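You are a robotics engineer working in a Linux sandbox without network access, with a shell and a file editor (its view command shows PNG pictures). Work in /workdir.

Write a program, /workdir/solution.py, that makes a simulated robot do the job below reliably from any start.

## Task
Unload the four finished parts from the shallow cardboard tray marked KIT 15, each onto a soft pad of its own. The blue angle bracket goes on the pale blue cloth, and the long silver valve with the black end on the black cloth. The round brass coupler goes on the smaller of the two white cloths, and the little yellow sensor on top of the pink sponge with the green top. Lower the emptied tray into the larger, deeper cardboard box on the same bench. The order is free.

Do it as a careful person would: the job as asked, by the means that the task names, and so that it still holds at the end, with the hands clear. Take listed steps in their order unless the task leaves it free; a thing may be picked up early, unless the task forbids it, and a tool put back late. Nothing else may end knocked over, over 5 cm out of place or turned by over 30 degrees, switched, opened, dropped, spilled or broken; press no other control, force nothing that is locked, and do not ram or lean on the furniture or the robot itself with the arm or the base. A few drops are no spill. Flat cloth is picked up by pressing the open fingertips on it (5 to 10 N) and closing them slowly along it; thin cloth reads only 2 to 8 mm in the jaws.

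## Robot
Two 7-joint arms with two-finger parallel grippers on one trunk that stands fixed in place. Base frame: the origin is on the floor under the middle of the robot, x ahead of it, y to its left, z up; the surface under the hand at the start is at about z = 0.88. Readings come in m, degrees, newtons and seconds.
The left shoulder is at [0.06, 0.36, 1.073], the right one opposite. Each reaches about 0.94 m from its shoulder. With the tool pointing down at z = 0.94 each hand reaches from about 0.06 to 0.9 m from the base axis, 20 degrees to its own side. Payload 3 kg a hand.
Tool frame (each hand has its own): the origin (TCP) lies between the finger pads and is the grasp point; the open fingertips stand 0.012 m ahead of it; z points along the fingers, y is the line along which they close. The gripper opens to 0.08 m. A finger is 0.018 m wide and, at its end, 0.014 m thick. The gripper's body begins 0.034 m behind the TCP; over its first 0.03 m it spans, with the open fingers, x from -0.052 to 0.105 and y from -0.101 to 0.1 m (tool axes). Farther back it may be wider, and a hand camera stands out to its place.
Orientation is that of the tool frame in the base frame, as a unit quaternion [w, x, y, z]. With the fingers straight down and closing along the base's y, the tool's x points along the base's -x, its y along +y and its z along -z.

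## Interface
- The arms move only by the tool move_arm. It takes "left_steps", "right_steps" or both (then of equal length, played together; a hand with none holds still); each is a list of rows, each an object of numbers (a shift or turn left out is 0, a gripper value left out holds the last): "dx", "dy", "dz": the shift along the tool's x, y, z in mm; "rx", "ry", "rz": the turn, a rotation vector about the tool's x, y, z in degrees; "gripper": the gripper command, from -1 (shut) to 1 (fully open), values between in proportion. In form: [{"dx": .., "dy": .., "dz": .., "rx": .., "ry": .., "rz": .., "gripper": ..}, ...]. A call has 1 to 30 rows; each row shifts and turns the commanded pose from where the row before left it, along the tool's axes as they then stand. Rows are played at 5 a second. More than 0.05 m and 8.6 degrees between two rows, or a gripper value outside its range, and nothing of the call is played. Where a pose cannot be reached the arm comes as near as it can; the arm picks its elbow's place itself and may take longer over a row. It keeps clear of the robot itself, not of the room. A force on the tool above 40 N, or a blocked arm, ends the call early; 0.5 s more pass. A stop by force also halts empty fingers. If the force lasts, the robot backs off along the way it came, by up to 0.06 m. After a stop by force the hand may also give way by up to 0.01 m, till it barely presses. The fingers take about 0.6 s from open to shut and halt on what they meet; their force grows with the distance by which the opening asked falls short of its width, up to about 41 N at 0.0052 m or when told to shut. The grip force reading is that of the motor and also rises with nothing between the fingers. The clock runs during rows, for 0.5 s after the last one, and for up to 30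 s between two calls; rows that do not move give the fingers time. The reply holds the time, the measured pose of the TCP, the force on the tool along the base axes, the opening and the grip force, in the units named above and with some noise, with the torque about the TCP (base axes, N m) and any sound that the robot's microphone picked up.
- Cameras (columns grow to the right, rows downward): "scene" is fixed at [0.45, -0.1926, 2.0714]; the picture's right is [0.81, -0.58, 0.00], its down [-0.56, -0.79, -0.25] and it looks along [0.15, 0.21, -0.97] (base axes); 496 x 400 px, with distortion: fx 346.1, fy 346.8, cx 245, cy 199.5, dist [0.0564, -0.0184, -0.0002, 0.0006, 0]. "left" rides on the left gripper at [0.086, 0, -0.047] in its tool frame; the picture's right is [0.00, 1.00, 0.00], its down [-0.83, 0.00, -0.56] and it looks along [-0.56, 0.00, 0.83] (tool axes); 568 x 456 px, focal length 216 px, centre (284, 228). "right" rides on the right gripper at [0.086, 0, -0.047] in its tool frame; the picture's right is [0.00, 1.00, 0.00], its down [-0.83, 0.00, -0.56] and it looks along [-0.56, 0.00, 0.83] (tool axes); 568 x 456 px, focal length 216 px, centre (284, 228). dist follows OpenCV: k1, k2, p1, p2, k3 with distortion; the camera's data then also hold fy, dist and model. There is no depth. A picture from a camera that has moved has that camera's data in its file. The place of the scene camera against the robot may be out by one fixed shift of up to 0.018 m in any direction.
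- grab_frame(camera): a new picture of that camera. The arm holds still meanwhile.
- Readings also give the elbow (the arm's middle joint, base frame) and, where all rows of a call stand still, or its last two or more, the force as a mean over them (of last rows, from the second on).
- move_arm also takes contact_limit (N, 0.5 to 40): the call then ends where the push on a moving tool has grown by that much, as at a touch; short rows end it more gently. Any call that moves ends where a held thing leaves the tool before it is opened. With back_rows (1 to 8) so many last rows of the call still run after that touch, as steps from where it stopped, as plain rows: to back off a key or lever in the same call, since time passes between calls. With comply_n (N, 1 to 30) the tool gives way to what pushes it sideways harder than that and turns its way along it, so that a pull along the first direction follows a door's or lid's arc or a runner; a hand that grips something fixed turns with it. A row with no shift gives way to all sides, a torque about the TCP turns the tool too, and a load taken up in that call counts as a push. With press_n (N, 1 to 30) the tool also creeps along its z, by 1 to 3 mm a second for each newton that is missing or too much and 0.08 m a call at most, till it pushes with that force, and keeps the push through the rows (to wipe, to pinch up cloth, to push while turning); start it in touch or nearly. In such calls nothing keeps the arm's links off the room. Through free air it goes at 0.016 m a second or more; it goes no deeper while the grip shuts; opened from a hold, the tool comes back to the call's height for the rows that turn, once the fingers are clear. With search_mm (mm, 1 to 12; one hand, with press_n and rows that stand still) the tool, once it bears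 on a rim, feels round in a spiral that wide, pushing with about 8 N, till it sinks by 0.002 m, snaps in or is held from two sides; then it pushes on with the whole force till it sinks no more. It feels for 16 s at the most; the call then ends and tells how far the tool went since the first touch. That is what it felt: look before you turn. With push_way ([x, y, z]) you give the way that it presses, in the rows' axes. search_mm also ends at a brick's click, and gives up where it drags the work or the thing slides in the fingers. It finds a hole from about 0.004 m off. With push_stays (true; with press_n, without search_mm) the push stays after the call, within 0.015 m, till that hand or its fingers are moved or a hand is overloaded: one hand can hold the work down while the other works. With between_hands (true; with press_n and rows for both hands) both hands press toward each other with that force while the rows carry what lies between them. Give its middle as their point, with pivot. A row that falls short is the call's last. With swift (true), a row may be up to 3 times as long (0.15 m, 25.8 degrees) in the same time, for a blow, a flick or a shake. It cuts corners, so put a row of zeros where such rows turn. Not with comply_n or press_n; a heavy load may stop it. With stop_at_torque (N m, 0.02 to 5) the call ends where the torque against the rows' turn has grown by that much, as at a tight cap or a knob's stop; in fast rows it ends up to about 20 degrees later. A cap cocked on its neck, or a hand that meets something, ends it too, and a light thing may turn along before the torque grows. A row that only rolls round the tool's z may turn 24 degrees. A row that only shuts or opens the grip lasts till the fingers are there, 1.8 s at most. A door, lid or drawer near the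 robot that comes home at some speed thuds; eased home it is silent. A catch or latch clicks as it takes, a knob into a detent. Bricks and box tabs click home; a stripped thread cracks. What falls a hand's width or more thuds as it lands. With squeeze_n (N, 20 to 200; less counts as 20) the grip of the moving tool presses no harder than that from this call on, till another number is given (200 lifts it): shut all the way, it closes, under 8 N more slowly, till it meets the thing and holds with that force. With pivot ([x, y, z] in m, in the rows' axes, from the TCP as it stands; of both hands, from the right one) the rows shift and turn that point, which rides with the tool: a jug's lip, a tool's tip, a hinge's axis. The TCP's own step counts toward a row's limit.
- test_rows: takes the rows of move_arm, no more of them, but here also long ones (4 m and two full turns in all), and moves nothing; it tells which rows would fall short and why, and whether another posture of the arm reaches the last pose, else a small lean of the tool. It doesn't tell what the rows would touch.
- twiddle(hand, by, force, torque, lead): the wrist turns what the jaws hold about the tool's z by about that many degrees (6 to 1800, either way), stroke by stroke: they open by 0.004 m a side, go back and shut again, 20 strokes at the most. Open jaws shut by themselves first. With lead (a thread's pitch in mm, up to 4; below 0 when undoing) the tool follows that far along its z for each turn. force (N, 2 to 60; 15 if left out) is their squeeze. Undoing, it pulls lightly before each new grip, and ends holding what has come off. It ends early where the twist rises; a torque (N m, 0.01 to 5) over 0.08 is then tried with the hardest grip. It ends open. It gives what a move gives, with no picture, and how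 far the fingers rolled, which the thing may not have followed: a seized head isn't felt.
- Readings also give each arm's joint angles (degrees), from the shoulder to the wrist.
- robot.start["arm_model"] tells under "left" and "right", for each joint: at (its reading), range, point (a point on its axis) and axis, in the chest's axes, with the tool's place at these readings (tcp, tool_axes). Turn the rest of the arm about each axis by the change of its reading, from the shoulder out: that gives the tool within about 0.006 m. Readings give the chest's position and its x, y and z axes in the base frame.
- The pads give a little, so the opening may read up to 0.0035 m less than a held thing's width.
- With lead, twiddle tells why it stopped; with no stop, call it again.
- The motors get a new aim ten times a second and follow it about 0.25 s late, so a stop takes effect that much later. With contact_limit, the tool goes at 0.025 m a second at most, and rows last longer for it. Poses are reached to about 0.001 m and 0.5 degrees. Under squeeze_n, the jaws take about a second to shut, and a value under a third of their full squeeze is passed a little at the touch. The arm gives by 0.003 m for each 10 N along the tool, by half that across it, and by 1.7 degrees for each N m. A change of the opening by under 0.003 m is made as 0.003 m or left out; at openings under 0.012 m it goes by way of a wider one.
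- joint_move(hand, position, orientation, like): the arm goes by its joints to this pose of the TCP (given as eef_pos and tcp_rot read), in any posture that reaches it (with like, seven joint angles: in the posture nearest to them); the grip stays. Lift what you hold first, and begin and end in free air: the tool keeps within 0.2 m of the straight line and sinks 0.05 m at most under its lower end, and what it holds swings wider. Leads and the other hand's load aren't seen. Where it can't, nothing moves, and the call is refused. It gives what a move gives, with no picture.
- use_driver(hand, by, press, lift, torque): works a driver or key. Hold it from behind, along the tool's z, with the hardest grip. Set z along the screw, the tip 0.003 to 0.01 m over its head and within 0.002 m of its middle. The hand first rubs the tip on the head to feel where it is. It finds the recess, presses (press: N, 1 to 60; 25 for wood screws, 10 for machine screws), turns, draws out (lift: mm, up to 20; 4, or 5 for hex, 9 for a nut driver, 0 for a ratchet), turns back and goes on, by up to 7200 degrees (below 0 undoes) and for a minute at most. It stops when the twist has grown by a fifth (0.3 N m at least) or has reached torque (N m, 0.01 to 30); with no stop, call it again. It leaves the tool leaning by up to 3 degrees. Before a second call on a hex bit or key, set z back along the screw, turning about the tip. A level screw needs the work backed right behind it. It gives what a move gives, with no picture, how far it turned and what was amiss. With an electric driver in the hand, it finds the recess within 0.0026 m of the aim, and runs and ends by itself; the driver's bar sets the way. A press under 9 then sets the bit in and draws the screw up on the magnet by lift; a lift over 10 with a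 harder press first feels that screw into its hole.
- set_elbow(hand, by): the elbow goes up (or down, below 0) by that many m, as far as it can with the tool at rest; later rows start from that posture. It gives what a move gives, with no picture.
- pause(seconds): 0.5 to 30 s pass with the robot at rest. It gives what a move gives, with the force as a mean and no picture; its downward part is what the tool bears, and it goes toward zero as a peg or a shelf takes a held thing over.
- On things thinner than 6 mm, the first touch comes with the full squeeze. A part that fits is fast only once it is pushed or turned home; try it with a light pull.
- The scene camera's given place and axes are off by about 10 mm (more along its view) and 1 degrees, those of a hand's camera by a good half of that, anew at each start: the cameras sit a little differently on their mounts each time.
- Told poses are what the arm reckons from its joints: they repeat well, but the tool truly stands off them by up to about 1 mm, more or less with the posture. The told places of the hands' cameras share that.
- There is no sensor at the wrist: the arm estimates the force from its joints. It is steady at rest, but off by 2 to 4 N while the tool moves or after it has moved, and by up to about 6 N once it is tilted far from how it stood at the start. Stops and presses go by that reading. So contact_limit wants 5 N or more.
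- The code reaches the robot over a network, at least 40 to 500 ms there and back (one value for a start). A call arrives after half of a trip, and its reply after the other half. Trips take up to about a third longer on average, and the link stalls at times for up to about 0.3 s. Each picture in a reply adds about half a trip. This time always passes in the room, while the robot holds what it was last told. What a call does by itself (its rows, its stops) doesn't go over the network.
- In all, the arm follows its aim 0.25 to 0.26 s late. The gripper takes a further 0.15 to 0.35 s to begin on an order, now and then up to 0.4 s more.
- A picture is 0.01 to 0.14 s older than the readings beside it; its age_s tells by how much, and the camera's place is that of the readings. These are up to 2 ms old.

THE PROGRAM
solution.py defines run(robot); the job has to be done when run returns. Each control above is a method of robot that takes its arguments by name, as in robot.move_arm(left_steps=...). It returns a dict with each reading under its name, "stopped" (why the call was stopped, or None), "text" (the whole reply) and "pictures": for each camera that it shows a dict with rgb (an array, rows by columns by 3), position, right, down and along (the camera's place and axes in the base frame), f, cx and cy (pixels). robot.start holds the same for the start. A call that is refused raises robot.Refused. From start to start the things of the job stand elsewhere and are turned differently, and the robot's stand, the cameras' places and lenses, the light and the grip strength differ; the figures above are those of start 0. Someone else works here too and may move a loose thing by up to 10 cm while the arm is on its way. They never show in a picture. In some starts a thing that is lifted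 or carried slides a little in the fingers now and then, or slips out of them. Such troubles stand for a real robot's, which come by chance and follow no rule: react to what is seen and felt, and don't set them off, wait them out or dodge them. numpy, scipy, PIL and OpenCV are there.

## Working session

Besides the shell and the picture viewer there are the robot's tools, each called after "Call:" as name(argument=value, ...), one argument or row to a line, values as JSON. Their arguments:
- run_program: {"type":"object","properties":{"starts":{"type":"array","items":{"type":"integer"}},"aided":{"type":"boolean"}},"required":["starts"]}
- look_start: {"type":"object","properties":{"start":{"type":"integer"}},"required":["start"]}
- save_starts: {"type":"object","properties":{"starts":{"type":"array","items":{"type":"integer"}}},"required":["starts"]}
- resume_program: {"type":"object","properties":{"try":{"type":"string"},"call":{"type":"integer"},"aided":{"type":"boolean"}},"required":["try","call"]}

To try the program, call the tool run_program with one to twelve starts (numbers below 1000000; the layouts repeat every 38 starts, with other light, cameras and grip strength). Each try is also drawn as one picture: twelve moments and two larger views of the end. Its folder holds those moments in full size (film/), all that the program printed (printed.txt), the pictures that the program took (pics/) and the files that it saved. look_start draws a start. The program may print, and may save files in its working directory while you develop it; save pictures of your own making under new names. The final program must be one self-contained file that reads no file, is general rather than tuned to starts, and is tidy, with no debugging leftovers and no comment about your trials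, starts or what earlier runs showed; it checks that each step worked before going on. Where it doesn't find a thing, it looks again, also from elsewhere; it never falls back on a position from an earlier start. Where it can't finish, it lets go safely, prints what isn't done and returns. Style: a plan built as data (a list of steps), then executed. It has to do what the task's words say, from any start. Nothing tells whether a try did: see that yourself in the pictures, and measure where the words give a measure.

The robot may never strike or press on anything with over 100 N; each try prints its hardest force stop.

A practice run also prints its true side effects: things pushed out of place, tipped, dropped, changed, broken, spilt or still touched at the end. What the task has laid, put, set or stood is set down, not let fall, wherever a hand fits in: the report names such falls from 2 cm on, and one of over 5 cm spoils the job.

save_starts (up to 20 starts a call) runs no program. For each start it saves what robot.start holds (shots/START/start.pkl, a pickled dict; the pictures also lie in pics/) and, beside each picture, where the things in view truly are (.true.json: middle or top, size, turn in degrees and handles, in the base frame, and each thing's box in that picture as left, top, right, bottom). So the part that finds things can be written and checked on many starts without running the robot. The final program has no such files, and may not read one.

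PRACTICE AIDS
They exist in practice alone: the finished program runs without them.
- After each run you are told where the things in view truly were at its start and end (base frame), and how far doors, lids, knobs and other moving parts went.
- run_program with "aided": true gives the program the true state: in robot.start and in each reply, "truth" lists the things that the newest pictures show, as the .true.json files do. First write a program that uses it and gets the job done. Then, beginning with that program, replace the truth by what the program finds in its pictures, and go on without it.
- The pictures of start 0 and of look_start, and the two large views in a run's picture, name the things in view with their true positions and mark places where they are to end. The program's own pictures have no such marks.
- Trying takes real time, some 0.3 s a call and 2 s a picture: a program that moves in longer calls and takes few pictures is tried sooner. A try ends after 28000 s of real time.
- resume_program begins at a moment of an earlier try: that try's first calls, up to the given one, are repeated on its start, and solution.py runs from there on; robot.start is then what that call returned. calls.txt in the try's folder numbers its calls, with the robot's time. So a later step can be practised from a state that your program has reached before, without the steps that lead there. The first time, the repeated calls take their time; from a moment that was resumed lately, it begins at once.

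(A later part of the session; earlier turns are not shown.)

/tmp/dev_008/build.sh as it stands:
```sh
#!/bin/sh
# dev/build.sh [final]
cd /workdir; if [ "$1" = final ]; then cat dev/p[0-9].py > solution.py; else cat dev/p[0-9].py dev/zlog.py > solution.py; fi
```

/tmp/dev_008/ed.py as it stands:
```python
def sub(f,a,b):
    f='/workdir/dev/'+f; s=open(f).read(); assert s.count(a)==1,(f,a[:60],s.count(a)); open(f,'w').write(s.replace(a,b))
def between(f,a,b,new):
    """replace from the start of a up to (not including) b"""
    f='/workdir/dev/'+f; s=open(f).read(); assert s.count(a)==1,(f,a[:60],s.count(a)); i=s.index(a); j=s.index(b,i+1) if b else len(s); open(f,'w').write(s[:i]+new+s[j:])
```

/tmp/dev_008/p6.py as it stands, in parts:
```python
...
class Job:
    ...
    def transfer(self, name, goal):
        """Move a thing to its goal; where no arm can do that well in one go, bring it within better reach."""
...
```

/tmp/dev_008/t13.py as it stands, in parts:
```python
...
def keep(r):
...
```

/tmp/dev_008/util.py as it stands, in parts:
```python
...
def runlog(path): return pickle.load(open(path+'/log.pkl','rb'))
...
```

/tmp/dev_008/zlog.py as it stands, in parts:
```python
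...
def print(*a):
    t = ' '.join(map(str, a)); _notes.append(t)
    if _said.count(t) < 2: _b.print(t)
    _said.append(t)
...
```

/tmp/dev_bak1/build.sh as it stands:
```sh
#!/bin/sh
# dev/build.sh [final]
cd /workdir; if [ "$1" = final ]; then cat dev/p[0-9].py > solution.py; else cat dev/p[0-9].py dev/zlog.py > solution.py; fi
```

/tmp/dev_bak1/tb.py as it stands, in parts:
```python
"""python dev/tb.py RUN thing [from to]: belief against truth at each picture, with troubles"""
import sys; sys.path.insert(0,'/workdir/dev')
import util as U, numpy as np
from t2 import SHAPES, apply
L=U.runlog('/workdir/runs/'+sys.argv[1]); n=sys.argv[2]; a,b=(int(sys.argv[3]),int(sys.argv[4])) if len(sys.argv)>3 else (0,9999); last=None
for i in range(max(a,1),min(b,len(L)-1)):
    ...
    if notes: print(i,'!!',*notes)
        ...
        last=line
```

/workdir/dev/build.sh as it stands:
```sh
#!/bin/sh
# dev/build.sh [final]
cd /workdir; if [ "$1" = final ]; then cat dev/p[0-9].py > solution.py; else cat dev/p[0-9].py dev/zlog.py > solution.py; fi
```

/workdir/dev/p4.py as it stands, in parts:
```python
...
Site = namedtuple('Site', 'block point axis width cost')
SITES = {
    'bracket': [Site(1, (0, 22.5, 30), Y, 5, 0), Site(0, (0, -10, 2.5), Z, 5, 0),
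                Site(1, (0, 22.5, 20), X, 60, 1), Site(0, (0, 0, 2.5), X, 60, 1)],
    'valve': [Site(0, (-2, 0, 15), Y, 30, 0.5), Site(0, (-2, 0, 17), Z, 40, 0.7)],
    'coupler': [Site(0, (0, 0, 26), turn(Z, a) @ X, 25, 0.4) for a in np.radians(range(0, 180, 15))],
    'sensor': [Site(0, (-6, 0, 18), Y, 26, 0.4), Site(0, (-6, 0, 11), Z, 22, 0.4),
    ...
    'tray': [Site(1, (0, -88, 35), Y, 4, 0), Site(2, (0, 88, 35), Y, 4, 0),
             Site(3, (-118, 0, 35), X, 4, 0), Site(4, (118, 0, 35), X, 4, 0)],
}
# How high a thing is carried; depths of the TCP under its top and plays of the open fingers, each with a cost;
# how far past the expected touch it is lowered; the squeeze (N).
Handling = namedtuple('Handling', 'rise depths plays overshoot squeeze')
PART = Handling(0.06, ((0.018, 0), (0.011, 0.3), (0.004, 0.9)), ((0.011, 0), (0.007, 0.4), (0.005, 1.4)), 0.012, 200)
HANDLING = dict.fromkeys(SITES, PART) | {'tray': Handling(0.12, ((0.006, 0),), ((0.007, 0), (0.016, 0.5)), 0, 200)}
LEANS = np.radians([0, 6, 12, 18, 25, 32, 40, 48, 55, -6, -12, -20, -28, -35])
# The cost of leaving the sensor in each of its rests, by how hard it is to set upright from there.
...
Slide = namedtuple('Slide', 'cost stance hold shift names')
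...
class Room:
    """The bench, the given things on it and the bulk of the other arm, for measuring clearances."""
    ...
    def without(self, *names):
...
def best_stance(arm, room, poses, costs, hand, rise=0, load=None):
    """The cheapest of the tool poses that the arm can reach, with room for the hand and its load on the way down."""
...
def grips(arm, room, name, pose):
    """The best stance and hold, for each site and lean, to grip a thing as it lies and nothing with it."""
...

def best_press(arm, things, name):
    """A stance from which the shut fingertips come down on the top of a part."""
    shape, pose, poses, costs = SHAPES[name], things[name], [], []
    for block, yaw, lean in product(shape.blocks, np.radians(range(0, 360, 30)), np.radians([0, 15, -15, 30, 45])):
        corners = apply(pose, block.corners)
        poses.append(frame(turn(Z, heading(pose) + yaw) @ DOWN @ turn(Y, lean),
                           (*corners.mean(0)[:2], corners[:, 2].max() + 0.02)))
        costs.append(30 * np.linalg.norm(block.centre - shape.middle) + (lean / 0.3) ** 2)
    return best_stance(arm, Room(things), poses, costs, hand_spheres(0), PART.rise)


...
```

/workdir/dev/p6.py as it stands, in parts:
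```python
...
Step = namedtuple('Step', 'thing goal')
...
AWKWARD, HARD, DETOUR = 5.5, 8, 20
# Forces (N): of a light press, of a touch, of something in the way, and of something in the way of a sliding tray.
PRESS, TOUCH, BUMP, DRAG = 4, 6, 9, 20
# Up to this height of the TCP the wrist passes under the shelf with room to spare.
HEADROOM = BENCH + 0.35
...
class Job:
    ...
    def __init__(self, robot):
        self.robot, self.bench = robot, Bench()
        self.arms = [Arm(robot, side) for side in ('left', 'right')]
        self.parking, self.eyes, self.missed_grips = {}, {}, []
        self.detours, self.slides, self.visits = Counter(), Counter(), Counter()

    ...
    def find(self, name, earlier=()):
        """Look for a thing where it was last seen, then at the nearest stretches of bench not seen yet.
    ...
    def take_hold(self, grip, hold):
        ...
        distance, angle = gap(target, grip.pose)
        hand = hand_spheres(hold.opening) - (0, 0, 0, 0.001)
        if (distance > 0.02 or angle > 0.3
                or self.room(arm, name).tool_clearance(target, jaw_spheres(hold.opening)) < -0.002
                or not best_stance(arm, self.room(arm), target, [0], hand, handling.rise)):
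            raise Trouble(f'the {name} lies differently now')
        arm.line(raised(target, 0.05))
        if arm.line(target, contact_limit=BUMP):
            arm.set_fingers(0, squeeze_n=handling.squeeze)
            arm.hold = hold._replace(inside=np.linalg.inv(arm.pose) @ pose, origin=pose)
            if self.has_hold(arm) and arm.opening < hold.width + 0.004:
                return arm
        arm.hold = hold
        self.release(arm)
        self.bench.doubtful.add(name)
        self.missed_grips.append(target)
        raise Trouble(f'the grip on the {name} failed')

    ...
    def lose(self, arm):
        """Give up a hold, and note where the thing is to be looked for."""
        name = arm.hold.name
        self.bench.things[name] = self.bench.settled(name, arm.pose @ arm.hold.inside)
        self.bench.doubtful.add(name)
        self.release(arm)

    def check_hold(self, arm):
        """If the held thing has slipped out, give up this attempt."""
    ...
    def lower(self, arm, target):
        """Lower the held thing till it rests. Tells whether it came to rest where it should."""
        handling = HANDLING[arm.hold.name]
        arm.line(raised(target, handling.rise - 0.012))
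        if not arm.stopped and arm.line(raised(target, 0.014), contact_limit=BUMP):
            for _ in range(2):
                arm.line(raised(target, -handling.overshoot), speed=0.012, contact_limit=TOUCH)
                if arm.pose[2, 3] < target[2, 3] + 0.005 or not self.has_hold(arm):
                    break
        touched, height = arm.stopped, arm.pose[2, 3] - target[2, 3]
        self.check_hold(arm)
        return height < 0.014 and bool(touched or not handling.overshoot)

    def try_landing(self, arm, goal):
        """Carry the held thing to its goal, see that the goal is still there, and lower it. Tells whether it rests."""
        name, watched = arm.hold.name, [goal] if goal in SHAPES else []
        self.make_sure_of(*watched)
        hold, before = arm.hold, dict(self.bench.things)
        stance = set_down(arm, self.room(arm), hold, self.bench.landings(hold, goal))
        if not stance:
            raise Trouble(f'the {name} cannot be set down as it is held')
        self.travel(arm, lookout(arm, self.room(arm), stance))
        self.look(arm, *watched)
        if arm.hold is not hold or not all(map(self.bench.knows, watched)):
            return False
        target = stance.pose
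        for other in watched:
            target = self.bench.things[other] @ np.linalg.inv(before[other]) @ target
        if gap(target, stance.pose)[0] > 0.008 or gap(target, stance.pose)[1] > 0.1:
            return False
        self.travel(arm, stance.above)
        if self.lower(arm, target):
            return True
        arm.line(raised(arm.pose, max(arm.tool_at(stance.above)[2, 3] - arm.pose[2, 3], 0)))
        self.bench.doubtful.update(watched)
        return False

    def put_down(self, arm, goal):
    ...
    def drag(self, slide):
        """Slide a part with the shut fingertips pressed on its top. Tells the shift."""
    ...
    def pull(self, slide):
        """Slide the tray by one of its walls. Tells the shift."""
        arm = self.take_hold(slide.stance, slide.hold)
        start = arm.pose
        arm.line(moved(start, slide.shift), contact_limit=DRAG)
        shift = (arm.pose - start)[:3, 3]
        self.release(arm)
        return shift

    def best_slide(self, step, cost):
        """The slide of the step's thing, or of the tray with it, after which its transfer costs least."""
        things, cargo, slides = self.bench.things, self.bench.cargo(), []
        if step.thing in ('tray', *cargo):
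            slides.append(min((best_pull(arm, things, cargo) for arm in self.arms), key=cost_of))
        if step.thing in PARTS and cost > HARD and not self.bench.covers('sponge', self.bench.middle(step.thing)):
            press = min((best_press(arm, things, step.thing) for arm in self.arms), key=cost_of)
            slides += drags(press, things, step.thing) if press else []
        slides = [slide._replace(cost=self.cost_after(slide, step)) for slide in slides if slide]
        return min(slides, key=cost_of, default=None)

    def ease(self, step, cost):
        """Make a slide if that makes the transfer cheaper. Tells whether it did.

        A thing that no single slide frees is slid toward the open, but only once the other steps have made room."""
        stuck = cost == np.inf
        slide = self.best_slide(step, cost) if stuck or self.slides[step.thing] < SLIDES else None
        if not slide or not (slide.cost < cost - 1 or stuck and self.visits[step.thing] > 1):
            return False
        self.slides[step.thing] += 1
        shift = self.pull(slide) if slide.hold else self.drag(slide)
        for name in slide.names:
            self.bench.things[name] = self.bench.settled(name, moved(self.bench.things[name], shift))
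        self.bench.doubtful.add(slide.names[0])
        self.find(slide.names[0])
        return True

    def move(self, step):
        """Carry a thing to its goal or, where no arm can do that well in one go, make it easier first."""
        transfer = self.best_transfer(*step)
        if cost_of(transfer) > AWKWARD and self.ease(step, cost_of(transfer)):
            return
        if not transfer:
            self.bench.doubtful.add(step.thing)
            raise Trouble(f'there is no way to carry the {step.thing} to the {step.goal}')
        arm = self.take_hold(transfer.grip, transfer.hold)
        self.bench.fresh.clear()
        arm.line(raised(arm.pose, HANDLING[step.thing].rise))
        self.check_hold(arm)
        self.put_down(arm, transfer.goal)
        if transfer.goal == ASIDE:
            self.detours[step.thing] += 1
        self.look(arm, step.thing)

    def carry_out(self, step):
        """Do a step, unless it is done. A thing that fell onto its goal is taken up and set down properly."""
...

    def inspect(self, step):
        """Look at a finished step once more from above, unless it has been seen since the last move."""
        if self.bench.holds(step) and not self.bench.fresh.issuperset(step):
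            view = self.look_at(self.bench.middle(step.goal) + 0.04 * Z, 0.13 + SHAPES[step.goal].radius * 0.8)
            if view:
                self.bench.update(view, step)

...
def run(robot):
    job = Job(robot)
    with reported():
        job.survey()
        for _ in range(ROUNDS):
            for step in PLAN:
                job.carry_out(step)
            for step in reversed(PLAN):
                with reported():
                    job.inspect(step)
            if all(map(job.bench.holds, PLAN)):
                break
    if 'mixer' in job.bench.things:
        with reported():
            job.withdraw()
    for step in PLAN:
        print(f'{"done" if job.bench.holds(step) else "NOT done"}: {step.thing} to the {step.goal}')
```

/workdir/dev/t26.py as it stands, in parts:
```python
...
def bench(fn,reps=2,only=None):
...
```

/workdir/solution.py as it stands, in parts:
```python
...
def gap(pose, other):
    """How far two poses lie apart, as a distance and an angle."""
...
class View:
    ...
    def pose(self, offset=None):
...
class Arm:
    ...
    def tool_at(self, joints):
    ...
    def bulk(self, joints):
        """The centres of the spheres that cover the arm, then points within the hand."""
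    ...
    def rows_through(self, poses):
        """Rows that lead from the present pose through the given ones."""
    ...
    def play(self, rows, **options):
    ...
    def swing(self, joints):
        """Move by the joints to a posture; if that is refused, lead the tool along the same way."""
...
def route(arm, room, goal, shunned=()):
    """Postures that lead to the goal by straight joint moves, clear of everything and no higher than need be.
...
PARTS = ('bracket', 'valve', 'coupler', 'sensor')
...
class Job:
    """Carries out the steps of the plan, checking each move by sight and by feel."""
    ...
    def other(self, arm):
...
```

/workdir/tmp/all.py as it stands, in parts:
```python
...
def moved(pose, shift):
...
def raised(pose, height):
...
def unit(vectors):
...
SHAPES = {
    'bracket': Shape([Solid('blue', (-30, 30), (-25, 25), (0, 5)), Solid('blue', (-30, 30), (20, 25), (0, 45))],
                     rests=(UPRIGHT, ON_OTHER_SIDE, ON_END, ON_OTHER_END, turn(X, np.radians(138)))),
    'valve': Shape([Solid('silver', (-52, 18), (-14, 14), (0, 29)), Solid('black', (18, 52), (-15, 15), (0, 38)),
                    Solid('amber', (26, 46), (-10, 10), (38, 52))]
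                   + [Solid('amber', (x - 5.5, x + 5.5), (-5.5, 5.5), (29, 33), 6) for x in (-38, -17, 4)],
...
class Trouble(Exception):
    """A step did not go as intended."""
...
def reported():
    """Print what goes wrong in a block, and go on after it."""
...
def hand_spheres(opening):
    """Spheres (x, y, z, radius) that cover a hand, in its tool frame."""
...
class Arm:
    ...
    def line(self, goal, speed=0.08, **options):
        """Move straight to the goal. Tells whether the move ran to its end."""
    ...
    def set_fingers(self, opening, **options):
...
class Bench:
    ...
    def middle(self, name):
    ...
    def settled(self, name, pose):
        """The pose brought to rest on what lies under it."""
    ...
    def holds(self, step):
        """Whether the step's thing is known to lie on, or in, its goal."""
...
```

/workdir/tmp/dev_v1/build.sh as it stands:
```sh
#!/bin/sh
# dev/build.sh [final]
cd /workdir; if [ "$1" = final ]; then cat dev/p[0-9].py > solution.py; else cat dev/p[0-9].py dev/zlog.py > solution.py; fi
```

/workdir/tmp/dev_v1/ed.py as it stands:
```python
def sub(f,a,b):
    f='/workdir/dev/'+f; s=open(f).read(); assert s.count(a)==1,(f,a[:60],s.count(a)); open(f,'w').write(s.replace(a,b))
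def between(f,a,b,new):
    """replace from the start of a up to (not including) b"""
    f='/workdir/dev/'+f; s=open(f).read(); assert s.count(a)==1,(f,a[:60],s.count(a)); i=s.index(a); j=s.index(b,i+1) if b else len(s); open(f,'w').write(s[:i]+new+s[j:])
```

```bash
cd /workdir; python dev/tb.py 024_start15 box 0 999; python dev/tb.py 024_start15 tray 0 999 | tail -12; python dev/tr.py 024_start15 8 130 | grep -v '"' | cut -c1-150 | tail -75
```

```text
8 [] true [0.792 0.296 0.925] y-172 t0 | bel e[1 1 0] y8 t0 
57 ['find'] true [0.792 0.296 0.925] y-172 t0 | bel e[0 2 0] y8 t0 
214 ['try_landing'] true [0.802 0.362 0.925] y-176 t0 | bel e[-10 -64   0] y8 t0 
234 ['try_landing'] true [0.802 0.362 0.925] y-176 t0 | bel e[-10 -64   0] y8 t0 DOUBT
236 ['try_landing', 'find'] true [0.802 0.362 0.925] y-176 t0 | bel e[3 0 0] y4 t0 
238 ['try_landing'] true [0.802 0.362 0.925] y-176 t0 | bel e[1 1 0] y4 t0 
57 ['find'] true [ 0.75  -0.041  0.902] y90 t0 | bel e[0 1 0] y90 t0 
68 ['find'] true [ 0.75  -0.041  0.902] y90 t0 | bel e[0 0 0] y90 t0 
207 ['take_hold'] true [ 0.75  -0.041  0.902] y90 t0 | bel e[1 0 0] y90 t0 
214 ['try_landing'] true [0.745 0.084 0.902] y77 t0 | bel e[  49 -125  181] y90 t0 
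221 !! the tray slipped out of the fingers
223 ['find'] true [0.745 0.084 0.902] y77 t0 | bel e[   6 -125    0] y90 t0 DOUBT
225 ['find'] true [0.745 0.084 0.902] y77 t0 | bel e[1 1 0] y-103 t0 
228 ['take_hold'] true [0.745 0.084 0.902] y77 t0 | bel e[0 0 0] y-103 t0 
234 ['try_landing'] true [0.862 0.308 1.09 ] y8 t4 | bel e[0 0 0] y-172 t4 
236 ['try_landing', 'find'] true [0.608 0.451 1.195] y150 t1 | bel e[-1  0  0] y-30 t0 
238 ['try_landing'] true [0.875 0.366 1.09 ] y4 t4 | bel e[1 1 0] y-176 t4 
245 [] true [0.812 0.363 0.906] y4 t0 | bel e[1 0 0] y-176 t0 
35 m l 92 0.791 0.012 0.913 o29.8 take_hold/set_fingers 
36 m l 94 0.791 0.012 0.973 o29.8  
37 j l 95 0.790 0.070 0.973 o29.8 _sab 
38 m l 97 0.790 0.070 0.973 o59.8 _sab/lose/release/set_fingers 
39 m l 99 0.791 0.071 1.032 o59.8 _sab/lose/release 
      !! <dropped valve on wall>
40 j l 102 0.735 0.073 1.101 o59.8 find/look_at 
41 m l 103 0.735 0.073 1.101 o79.7 find/look_at/set_fingers 
42 pic l find/look_at
      -> valve(0.804,0.075 tilted)e14 doubt=
45 j l 120 0.789 0.072 1.015 o79.7 take_hold 
46 m l 122 0.789 0.072 1.014 o61.8 take_hold/set_fingers 
47 pic l take_hold
50 m l 129 0.788 0.072 0.955 o29.8 take_hold/set_fingers 
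51 m l 131 0.788 0.072 0.954 o61.8 take_hold/release/set_fingers 
52 m l 132 0.788 0.072 1.013 o61.8 take_hold/release 
      !! the grip on the valve failed
53 j l 135 0.740 0.051 1.071 o61.8 find/look_at 
54 m l 136 0.740 0.051 1.071 o79.7 find/look_at/set_fingers 
55 pic l find/look_at
      -> valve(0.774,0.074 tilted)e12 doubt=
58 j l 148 0.791 0.072 1.010 o79.7 take_hold 
59 m l 149 0.791 0.072 1.010 o61.8 take_hold/set_fingers 
60 pic l take_hold
63 m l 158 0.788 0.070 0.948 o29.8 take_hold/set_fingers 
64 m l 160 0.788 0.070 0.948 o61.8 take_hold/release/set_fingers 
65 m l 161 0.788 0.070 1.009 o61.8 take_hold/release 
      !! the grip on the valve failed
66 j l 167 0.728 -0.019 1.071 o61.8 find/look_at 
67 m l 168 0.728 -0.019 1.071 o80.0 find/look_at/set_fingers 
68 pic l find/look_at
      -> valve(0.788,0.075)e1 doubt=
71 j l 190 0.788 0.072 1.004 o80.0 take_hold 
72 m l 191 0.788 0.072 1.004 o51.8 take_hold/set_fingers 
73 pic l take_hold
76 m l 199 0.788 0.072 0.944 o30.1 take_hold/set_fingers 
77 m l 201 0.788 0.072 1.004 o30.1  
78 j l 204 0.544 0.061 0.960 o30.1 _sab/try_landing 
      -> valve(0.449,0.161)e1
82 m l 208 0.448 0.158 0.947 o30.1 _sab/try_landing/lower 
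85 p r 215 0.360 -0.500 1.210 o73.9 _sab/try_landing/lower/check_hold 
86 m l 216 0.448 0.158 0.900 o51.8 _sab/release/set_fingers 
87 m l 218 0.448 0.158 0.960 o51.8 _sab/release 
88 pic l 
89 j l 226 0.360 0.501 1.210 o51.8 take_hold/park 
90 j r 229 0.715 0.011 0.968 o73.9 take_hold 
91 m r 231 0.715 0.011 0.968 o47.0 take_hold/set_fingers 
92 pic r take_hold
95 m r 237 0.716 0.009 0.907 o25.3 take_hold/set_fingers 
96 m r 239 0.716 0.009 0.968 o25.3  
97 j r 242 0.489 -0.251 0.964 o25.3 _sab/try_landing 
      -> coupler(0.406,-0.369)e0
100 m r 246 0.405 -0.368 0.953 o25.3 _sab/try_landing/lower 
103 p r 252 0.404 -0.368 0.905 o25.3 _sab/try_landing/lower/check_hold 
104 m r 253 0.404 -0.368 0.905 o47.4 _sab/release/set_fingers 
105 m r 255 0.404 -0.369 0.964 o47.4 _sab/release 
106 pic r 
107 j r 260 0.470 -0.293 0.964 o47.4 take_hold 
109 m r 266 0.789 -0.102 0.962 o40.3 take_hold/set_fingers 
110 pic r take_hold
113 m r 272 0.788 -0.102 0.902 o25.6 take_hold/set_fingers 
114 m r 273 0.788 -0.102 0.962 o25.6  
115 j r 275 0.838 -0.296 0.963 o25.6 _sab 
116 m r 276 0.837 -0.296 0.962 o60.5 _sab/lose/release/set_fingers 
117 m r 278 0.837 -0.296 1.022 o60.5 _sab/lose/release 
      !! <dropped sensor on sponge edge>
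118 j r 282 0.824 -0.274 1.048 o60.5 find/look_at 
119 m r 283 0.824 -0.274 1.048 o80.0 find/look_at/set_fingers 
120 pic r find/look_at
      -> sensor(0.914,-0.301)e1 doubt=
123 j r 302 0.886 -0.283 0.969 o80.0 take_hold 
125 m r 305 0.918 -0.305 0.958 o48.0 take_hold/set_fingers 
126 pic r take_hold
129 m r 310 0.918 -0.304 0.898 o25.9 take_hold/set_fingers 
130 m r 312 0.918 -0.304 0.958 o25.9  
```

```bash
cd /workdir; python dev/tb.py 024_start19 valve 0 999 | cut -c1-150 | head -60; python dev/tb.py 024_start15 valve 36 80
```

```text
9 [] true [0.515 0.144 0.904] y-90 t0 | bel e[-10   0  -5] y-89 t90 
36 ['find'] true [0.525 0.153 0.904] y-91 t0 | bel e[0 0 6] y-91 t0 
41 ['take_hold'] true [0.525 0.153 0.904] y-91 t0 | bel e[0 2 6] y-91 t0 
49 !! <dropped valve on wall>
51 ['find'] true [0.501 0.151 0.899] y-89 t90 | bel e[-23   3  11] y-91 t0 DOUBT
53 ['find'] true [0.501 0.151 0.899] y-89 t90 | bel e[8 2 0] y-88 t90 
62 ['find'] true [0.512 0.147 0.899] y-95 t90 | bel e[14  0  0] y-88 t90 DOUBT
64 ['find'] true [0.512 0.147 0.899] y-95 t90 | bel e[5 0 0] y-94 t90 
73 ['find'] true [0.519 0.154 0.899] y-97 t90 | bel e[12  6  0] y-94 t90 DOUBT
75 ['find'] true [0.519 0.154 0.899] y-97 t90 | bel e[6 1 0] y-95 t90 
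78 ['take_hold'] true [0.519 0.154 0.899] y-97 t90 | bel e[7 1 0] y-96 t90 
84 !! the grip on the valve failed
86 ['find'] true [0.522 0.153 0.899] y-96 t90 | bel e[4 2 0] y-96 t90 DOUBT
88 ['find'] true [0.522 0.153 0.899] y-96 t90 | bel e[6 2 0] y-94 t90 
103 ['find'] true [0.522 0.153 0.899] y-96 t90 | bel e[ 5 -1  0] y-94 t90 
105 ['find'] true [0.522 0.153 0.899] y-96 t90 | bel e[5 0 0] y-94 t90 
137 ['find'] true [0.522 0.153 0.899] y-96 t90 | bel e[ 6 -1  0] y-94 t90 
139 [] true [0.522 0.153 0.899] y-96 t90 | bel e[ 7 -1  0] y-95 t90 
141 [] true [0.522 0.153 0.899] y-96 t90 | bel e[ 6 -1  0] y-94 t90 
143 [] true [0.522 0.153 0.899] y-96 t90 | bel e[6 0 0] y-94 t90 
146 ['take_hold'] true [0.522 0.153 0.899] y-96 t90 | bel e[ 6 -1  0] y-94 t90 
155 ['find'] true [0.486 0.039 0.899] y-96 t90 | bel e[ 6 -1  0] y-95 t90 
159 [] true [0.486 0.039 0.899] y-96 t90 | bel e[ 6 -1  0] y-94 t90 
161 [] true [0.486 0.039 0.899] y-96 t90 | bel e[ 6 -2  0] y-93 t90 
170 ['find'] true [0.486 0.039 0.899] y-96 t90 | bel e[ 6 -1  0] y-94 t90 
189 ['try_landing'] true [0.486 0.039 0.899] y-96 t90 | bel e[4 0 0] y-94 t90 
196 [] true [0.486 0.039 0.899] y-96 t90 | bel e[5 0 0] y-94 t90 
219 ['take_hold'] true [0.486 0.039 0.899] y-96 t90 | bel e[6 1 0] y-94 t90 
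225 !! the grip on the valve failed
227 ['find'] true [0.489 0.038 0.899] y-95 t90 | bel e[3 2 0] y-94 t90 DOUBT
229 ['find'] true [0.489 0.038 0.899] y-95 t90 | bel e[7 1 0] y-94 t90 
232 ['take_hold'] true [0.489 0.038 0.899] y-95 t90 | bel e[6 1 0] y-94 t90 
238 !! the grip on the valve failed
240 ['find'] true [0.491 0.038 0.899] y-94 t90 | bel e[4 1 0] y-94 t90 DOUBT
242 ['find'] true [0.491 0.038 0.899] y-94 t90 | bel e[6 2 0] y-93 t90 
245 ['take_hold'] true [0.491 0.038 0.899] y-94 t90 | bel e[6 1 0] y-93 t90 
251 !! the grip on the valve failed
253 ['find'] true [0.494 0.038 0.899] y-93 t90 | bel e[3 1 0] y-93 t90 DOUBT
255 ['find'] true [0.494 0.038 0.899] y-93 t90 | bel e[6 1 0] y-92 t90 
258 ['take_hold'] true [0.494 0.038 0.899] y-93 t90 | bel e[7 2 0] y-92 t90 
264 !! the grip on the valve failed
266 ['find'] true [0.498 0.038 0.899] y-92 t90 | bel e[3 2 0] y-92 t90 DOUBT
268 ['find'] true [0.498 0.038 0.899] y-92 t90 | bel e[6 1 0] y-91 t90 
277 !! the grip on the valve failed
279 ['find'] true [0.5   0.038 0.899] y-91 t90 | bel e[4 1 0] y-91 t90 DOUBT
281 ['find'] true [0.5   0.038 0.899] y-91 t90 | bel e[6 1 0] y-89 t90 
325 ['take_hold'] true [0.5   0.038 0.899] y-91 t90 | bel e[7 1 0] y-90 t90 
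331 !! the grip on the valve failed
333 ['find'] true [0.504 0.037 0.899] y-90 t90 | bel e[3 2 0] y-90 t90 DOUBT
335 ['find'] true [0.504 0.037 0.899] y-90 t90 | bel e[7 2 0] y-90 t90 
338 ['take_hold'] true [0.504 0.037 0.899] y-90 t90 | bel e[7 2 0] y-89 t90 
344 !! the grip on the valve failed
346 ['find'] true [0.508 0.038 0.899] y-89 t90 | bel e[3 1 0] y-89 t90 DOUBT
348 ['find'] true [0.508 0.038 0.899] y-89 t90 | bel e[6 1 0] y-88 t90 
351 ['take_hold'] true [0.508 0.038 0.899] y-89 t90 | bel e[6 0 0] y-88 t90 
357 !! the grip on the valve failed
359 ['find'] true [0.51  0.038 0.899] y-89 t90 | bel e[4 0 0] y-88 t90 DOUBT
361 ['find'] true [0.51  0.038 0.899] y-89 t90 | bel e[6 1 0] y-87 t90 
364 ['take_hold'] true [0.51  0.038 0.899] y-89 t90 | bel e[7 2 0] y-87 t90 
370 !! the grip on the valve failed
40 !! <dropped valve on wall>
42 ['find'] true [0.79  0.074 0.945] y90 t0 | bel e[  0  -1 -35] y90 t0 DOUBT
44 ['find'] true [0.79  0.074 0.945] y90 t0 | bel e[-11   0  -1] y90 t84 
47 ['take_hold'] true [0.79  0.074 0.945] y90 t0 | bel e[-12   0  -1] y90 t84 
53 !! the grip on the valve failed
55 ['find'] true [0.786 0.073 0.945] y90 t0 | bel e[-8  1 -1] y90 t84 DOUBT
57 ['find'] true [0.786 0.073 0.945] y90 t0 | bel e[14  1 -6] y90 t88 
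60 ['take_hold'] true [0.786 0.073 0.945] y90 t0 | bel e[11  0 -6] y92 t88 
66 !! the grip on the valve failed
68 ['find'] true [0.788 0.074 0.945] y92 t0 | bel e[ 9 -1 -6] y92 t88 DOUBT
70 ['find'] true [0.788 0.074 0.945] y92 t0 | bel e[0 0 7] y92 t1 
73 ['take_hold'] true [0.788 0.074 0.945] y92 t0 | bel e[0 1 7] y92 t1 
```

```bash
cd /workdir; python dev/tr.py 024_start19 217 238 | cut -c1-170;  python dev/tr.py 024_start19 76 83 | cut -c1-170; cat dev/sheet.py | head -20; python dev/sheet.py 024_start19 9 219 227 232
```

```text
217 j r 593 0.482 0.041 0.970 o79.9 take_hold 
218 m r 594 0.481 0.041 0.970 o50.0 take_hold/set_fingers 
219 pic r take_hold
220 m r 596 0.484 0.044 0.960 o50.0 " 
221 m r 598 0.483 0.043 0.910 o50.0 " 
222 m r 600 0.484 0.043 0.910 o28.1 take_hold/set_fingers 
223 m r 601 0.484 0.043 0.910 o50.0 take_hold/release/set_fingers 
224 m r 603 0.484 0.043 0.970 o50.0 take_hold/release 
      !! the grip on the valve failed
225 j r 605 0.448 0.015 1.101 o50.0 find/look_at 
226 m r 606 0.449 0.015 1.101 o80.1 find/look_at/set_fingers 
227 pic r find/look_at
228 j r 609 0.449 0.065 1.101 o80.1 " 
229 pic r "
      -> doubt=
230 j r 616 0.487 0.041 0.970 o80.1 take_hold 
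231 m r 618 0.487 0.041 0.970 o54.1 take_hold/set_fingers 
232 pic r take_hold
233 m r 619 0.485 0.042 0.960 o54.1 " 
234 m r 622 0.487 0.041 0.910 o53.7 " 
235 m r 624 0.486 0.041 0.910 o28.1 take_hold/set_fingers 
236 m r 625 0.487 0.041 0.910 o53.9 take_hold/release/set_fingers 
237 m r 626 0.486 0.042 0.970 o54.1 take_hold/release 
      !! the grip on the valve failed
238 j r 628 0.523 -0.009 1.101 o54.1 find/look_at 
      -> valve(0.499,0.157 tilted)e20 doubt=
76 j r 192 0.516 0.158 0.970 o80.1 take_hold 
77 m r 193 0.516 0.157 0.970 o50.0 take_hold/set_fingers 
78 pic r take_hold
79 m r 197 0.517 0.158 0.961 o50.0 " 
80 m r 200 0.516 0.158 0.909 o50.0 " 
81 m r 201 0.516 0.158 0.910 o27.9 take_hold/set_fingers 
82 m r 202 0.516 0.158 0.910 o50.0 take_hold/release/set_fingers 
83 m r 204 0.516 0.159 0.970 o50.0 take_hold/release 
"""python dev/sheet.py RUN i j k ... : contact sheet of pictures by call number"""
import sys; sys.path.insert(0,'/workdir/dev')
import util as U, numpy as np, cv2
L=U.runlog('/workdir/runs/'+sys.argv[1]); ims=[]
for i in map(int,sys.argv[2:]):
    p=list(L[i][2]['pictures'].values())[-1]; im=np.clip(p['rgb'][...,::-1]*1.25,0,255).astype(np.uint8).copy(); cv2.putText(im,str(i),(5,20),0,.7,(0,255,255),2); ims.append(im[:400])
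while len(ims)%3: ims.append(ims[0]*0)
cv2.imwrite('/workdir/tmp/a.png',np.vstack([np.hstack(ims[i:i+3]) for i in range(0,len(ims),3)]))
```

View /workdir/tmp/a.png

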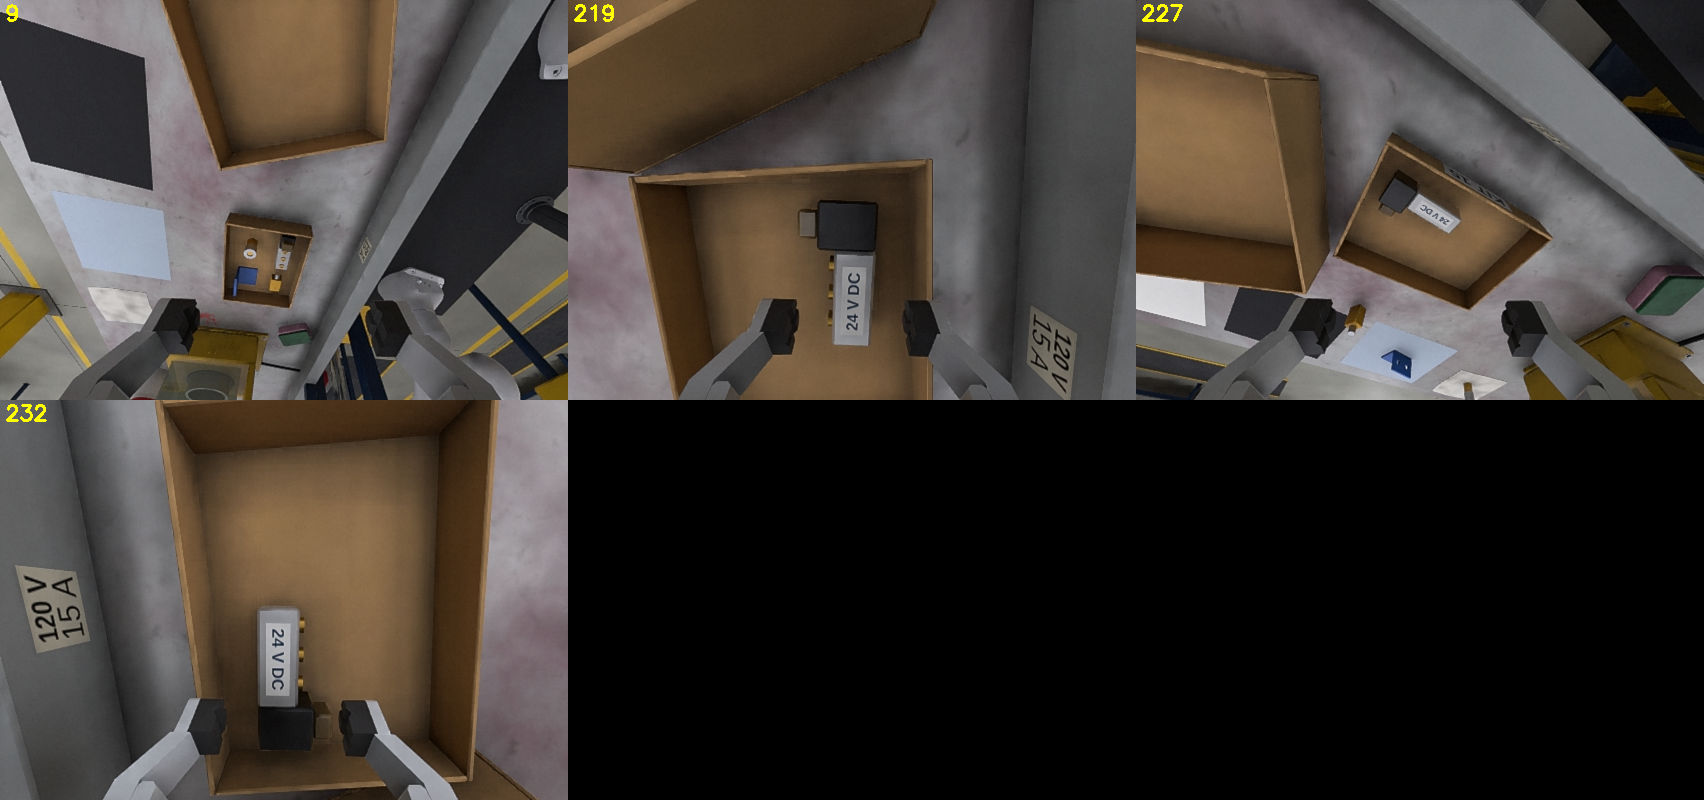

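```bash
cd /workdir; cat > dev/t40.py <<'E'
"""grip readings per thing and expected width, one log per process"""
import sys; sys.path.insert(0,'/workdir/dev')
import util as U
L=U.runlog(sys.argv[1])
for i in range(1,len(L)-1):
    n,k,r=L[i]
    if n=='move_arm' and 'squeeze_n' in k and 'snap' in r:
        h='left' if 'left_steps' in k else 'right'; s=L[i+1][2]['snap']; hold=s['holds'][h=='right']
        if hold: print(hold[0],round(1000*hold[3]),round(1000*r[h+'_opening']))
        else:
            o=L[i-1][2][h+'_opening']; notes=[x for j in range(i+1,min(i+5,len(L))) for x in L[j][2]['snap']['notes'] if 'grip on' in x]
            print('FAILED',notes[0].split()[4] if notes else '?','open%d'%round(1000*o),round(1000*r[h+'_opening']),sys.argv[1].split('/')[-1])
E
for d in runs/01[0-9]_* runs/02*; do [ -f $d/log.pkl ] && OMP_NUM_THREADS=1 timeout 60 python dev/t40.py $d 2>/dev/null; done | sort | uniq -c
```

```text
      1 FAILED bracket open79 0 018_start16
      1 FAILED sensor open36 0 010_start0
      1 FAILED sensor open40 0 023_start40
      1 FAILED sensor open44 26 018_start16
      2 FAILED valve open50 28 024_start19
      4 FAILED valve open54 28 024_start19
      6 FAILED valve open62 28 018_start18
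     10 FAILED valve open62 28 024_start19
      2 FAILED valve open62 30 024_start15
     18 bracket 5 5
      3 bracket 60 59
     47 bracket 60 60
      6 coupler 25 23
     31 coupler 25 24
     19 coupler 25 25
      7 coupler 25 26
      2 sensor 22 22
      1 sensor 22 26
     47 sensor 26 25
     35 sensor 26 26
      4 sensor 54 53
      5 sensor 54 54
     72 tray 4 4
     69 valve 30 30
      3 valve 40 32
```

```bash
cd /workdir; cat > tmp/e3.py <<'E'
import sys; sys.path.insert(0,'/workdir/dev')
from ed import sub, between
sub('p4.py',"Site(0, (-2, 0, 17), Z, 40, 0.7)]","Site(0, (-2, 0, 15.5), Z, 35, 0.7)]")
sub('p4.py','''             Site(3, (-118, 0, 35), X, 4, 0), Site(4, (118, 0, 35), X, 4, 0)],
''','''             Site(3, (-118, 0, 35), X, 4, 0), Site(4, (118, 0, 35), X, 4, 0)],
    'box': [Site(1, (0, -118, 80), Y, 4, 0), Site(2, (0, 118, 80), Y, 4, 0),
            Site(3, (-148, 0, 80), X, 4, 0), Site(4, (148, 0, 80), X, 4, 0)],
''')
sub('p4.py',"""HANDLING = dict.fromkeys(SITES, PART) | {'tray': Handling(0.12, ((0.006, 0),), ((0.007, 0), (0.016, 0.5)), 0, 200)}
""","""WALL = Handling(0.12, ((0.006, 0),), ((0.007, 0), (0.016, 0.5)), 0)
HANDLING = dict.fromkeys(SITES, PART) | {'tray': WALL, 'box': WALL._replace(rise=PART.rise)}
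""")
sub('p4.py',"# how far past the expected touch it is lowered; the squeeze (N).","# how far past the expected touch it is lowered.")
sub('p4.py',"'rise depths plays overshoot squeeze'","'rise depths plays overshoot'")
sub('p4.py',"(0.005, 1.4)), 0.012, 200)","(0.005, 1.4)), 0.012)")
sub('p6.py',"arm.set_fingers(0, squeeze_n=handling.squeeze)","arm.set_fingers(0, squeeze_n=SQUEEZE)")
sub('p6.py','''# Forces (N): of a light press, of a touch, of something in the way, and of something in the way of a sliding tray.
PRESS, TOUCH, BUMP, DRAG = 4, 6, 9, 20
''','''# Forces (N): of a light press, a touch, something in the way, something in the way of a slide; the grip's limit.
PRESS, TOUCH, BUMP, DRAG, SQUEEZE = 4, 6, 9, 20, 200
# How far the box may stand from where it stood before the tray fell, and how far it is slid back at most.
SHOVE = 0.04
''')
sub('p4.py','''def best_press(arm, things, name):
''','''def best_return(arm, things, shift):
    """A way to slide the box, with the tray in it, by one wall."""
    around = Room(things).without('box', 'tray')
    for grip, hold in grips(arm, Room(things), 'box', things['box']):
        if best_stance(arm, around, moved(grip.pose, shift), [0], hand_spheres(hold.opening), PART.rise):
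            return Slide(grip.cost, grip, hold, shift, ('box', 'tray'))
    return None


def best_press(arm, things, name):
''')
sub('p6.py','''        self.parking, self.eyes, self.missed_grips = {}, {}, []
''','''        self.parking, self.eyes, self.missed_grips, self.box_before_fall = {}, {}, [], None
''')
sub('p6.py','''            name = arm.hold.name
            self.bench.fallen.add(name)
''','''            name = arm.hold.name
            if name == 'tray' and self.box_before_fall is None:
                self.box_before_fall = self.bench.middle('box')
            self.bench.fallen.add(name)
''')
sub('p6.py','''        name, watched = arm.hold.name, [goal] if goal in SHAPES else []
''','''        name, watched = arm.hold.name, [goal] if goal in SHAPES else []
        self.check_hold(arm)
''')
sub('p6.py','''        self.check_hold(arm)
        self.put_down(arm, transfer.goal)
''','''        self.put_down(arm, transfer.goal)
''')
sub('p6.py','"""Slide the tray by one of its walls. Tells the shift."""','"""Slide the tray or the box by one of its walls. Tells the shift."""')
sub('p6.py','''    def best_slide(self, step, cost):
''','''    def make_slide(self, slide):
        """Slide things along, and see where they have got to."""
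        shift = self.pull(slide) if slide.hold else self.drag(slide)
        for name in slide.names:
            self.bench.things[name] = self.bench.settled(name, moved(self.bench.things[name], shift))
        self.bench.doubtful.add(slide.names[0])
        self.find(slide.names[0])

    def best_slide(self, step, cost):
''')
sub('p6.py','''        self.slides[step.thing] += 1
        shift = self.pull(slide) if slide.hold else self.drag(slide)
        for name in slide.names:
            self.bench.things[name] = self.bench.settled(name, moved(self.bench.things[name], shift))
        self.bench.doubtful.add(slide.names[0])
        self.find(slide.names[0])
        return True
''','''        self.slides[step.thing] += 1
        self.make_slide(slide)
        return True
''')
sub('p6.py','''    def inspect(self, step):
''','''    def undo_shove(self):
        """Slide the box back if the falling tray shoved it; only a little way, as someone else may have moved it."""
        if self.box_before_fall is None or not self.bench.holds(Step('tray', 'box')):
            return
        shift, self.box_before_fall = self.box_before_fall - self.bench.middle('box'), None
        if np.linalg.norm(shift) > SHOVE:
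            slide = min((best_return(arm, self.bench.things, SHOVE * unit(shift)) for arm in self.arms), key=cost_of)
            if not slide:
                raise Trouble('there is no way to slide the box back')
            self.bench.fresh.clear()
            self.make_slide(slide)

    def inspect(self, step):
''')
sub('p6.py','''                job.carry_out(step)
''','''                job.carry_out(step)
            with reported():
                job.undo_shove()
''')
E
python tmp/e3.py; sh dev/build.sh; python -c "import solution"; awk 'length>120{print FILENAME": "FNR": "length}' dev/p[0-9].py; cat dev/resume.py; cat dev/state.py; grep -n "^24[3-7]" runs/024_start15/calls.txt | cut -c1-150
```

```text
"""python dev/resume.py RUN CALL [prologue-file]: solution.py that goes on from the state after that call (for resume_program)"""
import sys,glob,pickle,base64; sys.path.insert(0,'/workdir/dev')
import util as U
run,call=sys.argv[1],int(sys.argv[2]); L=U.runlog('/workdir/runs/'+run); s=L[call+1][2]['snap']
last=[x for _,_,x in L[:call+1] if 'left_eef_pos' in x][-1]
base={k:v for k,v in {**L[0][2],**{k:v for k,v in last.items() if k.startswith(('left_','right_'))}}.items() if k not in('pictures','truth','end','snap')}
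blob=base64.b64encode(pickle.dumps((base,s))).decode()
src=''.join(open(f).read() for f in sorted(glob.glob('/workdir/dev/p[0-9].py')))+open('/workdir/dev/zlog.py').read()
pro=open(sys.argv[3]).read() if len(sys.argv)>3 else ''
src+=f'''
import base64
_base,_s=_pickle.loads(base64.b64decode({blob!r}))
_li=_Logged.__init__
def _li2(s,robot):
    _li(s,robot); s.start={{**_base,**robot.start,'arm_model':_base['arm_model']}}; s.start.setdefault('stopped',None); s.log=[('start',{{}},dict(s.start))]
_Logged.__init__=_li2
def _survey(job):
    job.bench.things=dict(_s['things']); job.bench.doubtful=set(_s['doubtful'])
    for a,h,(o,g) in zip(job.arms,_s['holds'],_s['cams']):
        a.hold=h and Hold(*h); a.camera.offset,a.camera.grey=o,g
    arm=next((a for a in job.arms if a.hold),job.arms[0]); things=job.bench.things
'''+''.join('    '+l+'\n' for l in pro.splitlines())+'Job.survey=_survey\n'
open('/workdir/solution.py','w').write(src)
"""job_at(run, call): the Job as it was just before that call"""
import sys; sys.path.insert(0,'/workdir/dev')
from t7 import *
def job_at(run,call):
    L=U.runlog('/workdir/runs/'+run); r=R(); r.start=L[0][2]; job=Job(r); s=L[call][2]['snap'] if call<len(L) else L[0][2]['end']
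    last=[x for _,_,x in L[:call] if 'left_eef_pos' in x][-1]
    job.bench.things=dict(s['things']); job.bench.doubtful=set(s['doubtful'])
    for a,h,(o,g) in zip(job.arms,s['holds'],s['cams']):
        a.read(last); a.hold=h and Hold(*h); a.camera.offset,a.camera.grey=o,g
    job.L=L; return job
243:243 566.3 s move_arm
244:244 568.5 s move_arm
245:245 568.8 s grab_frame
246:246 571.9 s joint_move
247:247 575.5 s joint_move
```

```bash
cd /workdir; cat > tmp/e4.py <<'E'
import sys; sys.path.insert(0,'/workdir/dev')
from ed import sub, between
sub('p6.py','''            self.bench.fresh.clear()
            self.make_slide(slide)
''','''            self.make_slide(slide)
''')
sub('p6.py','''        self.bench.fresh.clear()
        arm.line(raised(arm.pose, HANDLING[step.thing].rise))
''','''        arm.line(raised(arm.pose, HANDLING[step.thing].rise))
''')
sub('p6.py','''arm.opening < hold.width + 0.004:
''','''arm.opening < hold.width + 0.004:
                self.bench.fresh.clear()
''')
E
python tmp/e4.py; echo "job.box_before_fall=np.array([0.793,0.297,0.925])" > tmp/pro.py; python dev/resume.py 024_start15 245 tmp/pro.py
```

```text
(no output)
```

Call:
resume_program(
  try="024_start15",
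  call=245,
  aided=true,
)

```text
start 15: the program ran to its end; ended at 614 s after 23 calls; force stops 0; side effects: none; picture: runs/025_start15/film.png
truly, at the start (base frame, m): angle bracket middle [0.713, -0.1, 0.906], turned 90.0 degrees; test square middle [0.45, -0.11, 0.88], its own corners [[0.343, 0.003, 0.88], [0.337, -0.217, 0.88], [0.557, -0.223, 0.88], [0.563, -0.003, 0.88]], 100% lying open; solenoid valve middle [0.791, 0.015, 0.904], turned 90.0 degrees; test square middle [0.45, 0.16, 0.88], its own corners [[0.35, 0.28, 0.88], [0.33, 0.06, 0.88], [0.55, 0.04, 0.88], [0.57, 0.26, 0.88]], 100% lying open; air coupler middle [0.716, 0.01, 0.903], turned 90.0 degrees; shop rag middle [0.407, -0.368, 0.881], its own corners [[0.492, -0.444, 0.881], [0.483, -0.287, 0.881], [0.326, -0.293, 0.881], [0.335, -0.451, 0.881]], 100% lying open; proximity sensor middle [0.788, -0.095, 0.895], turned 90.0 degrees; scouring sponge middle [0.81, -0.289, 0.896]; kit box middle [0.75, -0.041, 0.902], turned 90.0 degrees; shipping box middle [0.792, 0.296, 0.925], turned -172.0 degrees; ink mixer speed dial middle [0.546, -0.465, 0.936], turned to -0.0 degrees (shut 0.0, open 60.0); mixer hood middle [0.66, -0.55, 1.083], turned to -0.0 degrees (shut 0.0, open 80.0); test square middle [0.45, 0.43, 0.88], its own corners [[0.335, 0.535, 0.88], [0.345, 0.315, 0.88], [0.565, 0.325, 0.88], [0.555, 0.545, 0.88]], 100% lying open; mixer turntable middle [0.69, -0.55, 0.992], turned to 0.0 degrees (shut 0.0, open 360.0)
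truly, at the end (base frame, m): angle bracket middle [0.452, -0.11, 0.903], turned 104.0 degrees; test square middle [0.45, -0.11, 0.88], its own corners [[0.343, 0.003, 0.88], [0.337, -0.217, 0.88], [0.557, -0.223, 0.88], [0.563, -0.003, 0.88]], 100% lying open; solenoid valve middle [0.449, 0.159, 0.9], turned 69.0 degrees; test square middle [0.45, 0.16, 0.88], its own corners [[0.35, 0.28, 0.88], [0.33, 0.06, 0.88], [0.549, 0.04, 0.88], [0.57, 0.26, 0.88]], 100% lying open; air coupler middle [0.405, -0.368, 0.9], turned 58.0 degrees; shop rag middle [0.407, -0.368, 0.881], its own corners [[0.492, -0.444, 0.881], [0.483, -0.287, 0.881], [0.326, -0.293, 0.881], [0.335, -0.451, 0.881]], 100% lying open; proximity sensor middle [0.809, -0.294, 0.923], turned 108.0 degrees; scouring sponge middle [0.811, -0.289, 0.896]; kit box middle [0.807, 0.324, 0.906], turned 5.0 degrees; shipping box middle [0.797, 0.322, 0.925], turned -176.0 degrees; mixer hood middle [0.66, -0.55, 1.083], turned to -0.0 degrees (shut 0.0, open 80.0); ink mixer speed dial middle [0.546, -0.465, 0.936], turned to -0.0 degrees (shut 0.0, open 60.0); test square middle [0.45, 0.43, 0.88], its own corners [[0.335, 0.535, 0.88], [0.345, 0.315, 0.88], [0.565, 0.325, 0.88], [0.555, 0.545, 0.88]], 100% lying open; ink mixer mix button middle [0.552, -0.635, 0.944], slid to -0.0 (shut 0.0, open 0.004); mixer turntable middle [0.69, -0.55, 0.992], turned to 0.0 degrees (shut 0.0, open 360.0); ink batch tub middle [0.452, -0.801, 0.936], turned -95.0 degrees
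truly, parts that move: ink mixer speed dial turns from 0 (shut) to 60 (open) degrees: -0 at the start, -0 to -0 on the way, -0 at the end; mixer hood turns from 0 (shut) to 80 (open) degrees: -0 at the start, -0 to -0 on the way, -0 at the end; mixer turntable turns from 0 (shut) to 360 (open) degrees: 0 at the start, 0 to 0 on the way, 0 at the end; ink mixer mix button slides from 0 (shut) to 4 (open) mm: -0 at the start, -0 to -0 on the way, -0 at the end
done: bracket to the blue cloth
done: valve to the black cloth
done: coupler to the small white cloth
done: sensor to the sponge
done: tray to the box
cpu 3.7
```

```bash
cd /workdir; cat > dev/zsab2.py <<'E'


# ---- dev only: let things go in mid-move, somewhere along their real way
_travel, _dropped, _rng = Job.travel, set(), []
def _sab2(job, arm, posture):
    name = arm.hold and arm.hold.name
    if not name or name in _dropped or np.abs(posture - arm.joints).max() < .1: return _travel(job, arm, posture)
    if not _rng: _rng.append(np.random.default_rng(int(abs(arm.pose[0, 3]) * 1e7)))
    rng = _rng[0]; _dropped.add(name); other = job.other(arm); room = Room(job.bench.without(name), other.bulk(other.joints))
    shunned = [(SHAPES[n], job.bench.things[n]) for n in ('box', 'mixer') if name in PARTS]
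    way = [arm.joints] + (route(arm, room, posture, shunned) or route(arm, room, posture))
    dense = np.concatenate([np.linspace(a, b, int(gap(arm.tool_at(a), arm.tool_at(b))[0] / .005) + 8) for a, b in zip(way, way[1:])])
    k = int(rng.uniform(.03, .8) * len(dense)); passed = [q for q in way[1:] if any((dense[:k] == q).all(1))]
    for q in passed + [dense[k]]: arm.swing(q)
    ahead = dense[k + 1:k + 30]; T = arm.tool_at(ahead); keep = [0]
    for i in range(1, len(T)):
        d, a = gap(T[keep[-1]], T[i])
        if d > .035 or a > .1: keep.append(i)
    rows = arm.rows_through(T[keep]); rows[0]['gripper'] = 0.6; arm.play(rows)
    print(f'<dropped {name} at {k / len(dense):.1f}>'); arm.opening = 0; arm.stopped = None
    job.check_hold(arm)
Job.travel = _sab2
E
sh dev/build.sh; cat dev/zsab2.py >> solution.py; python -c "import solution"
```

```text
(no output)
```

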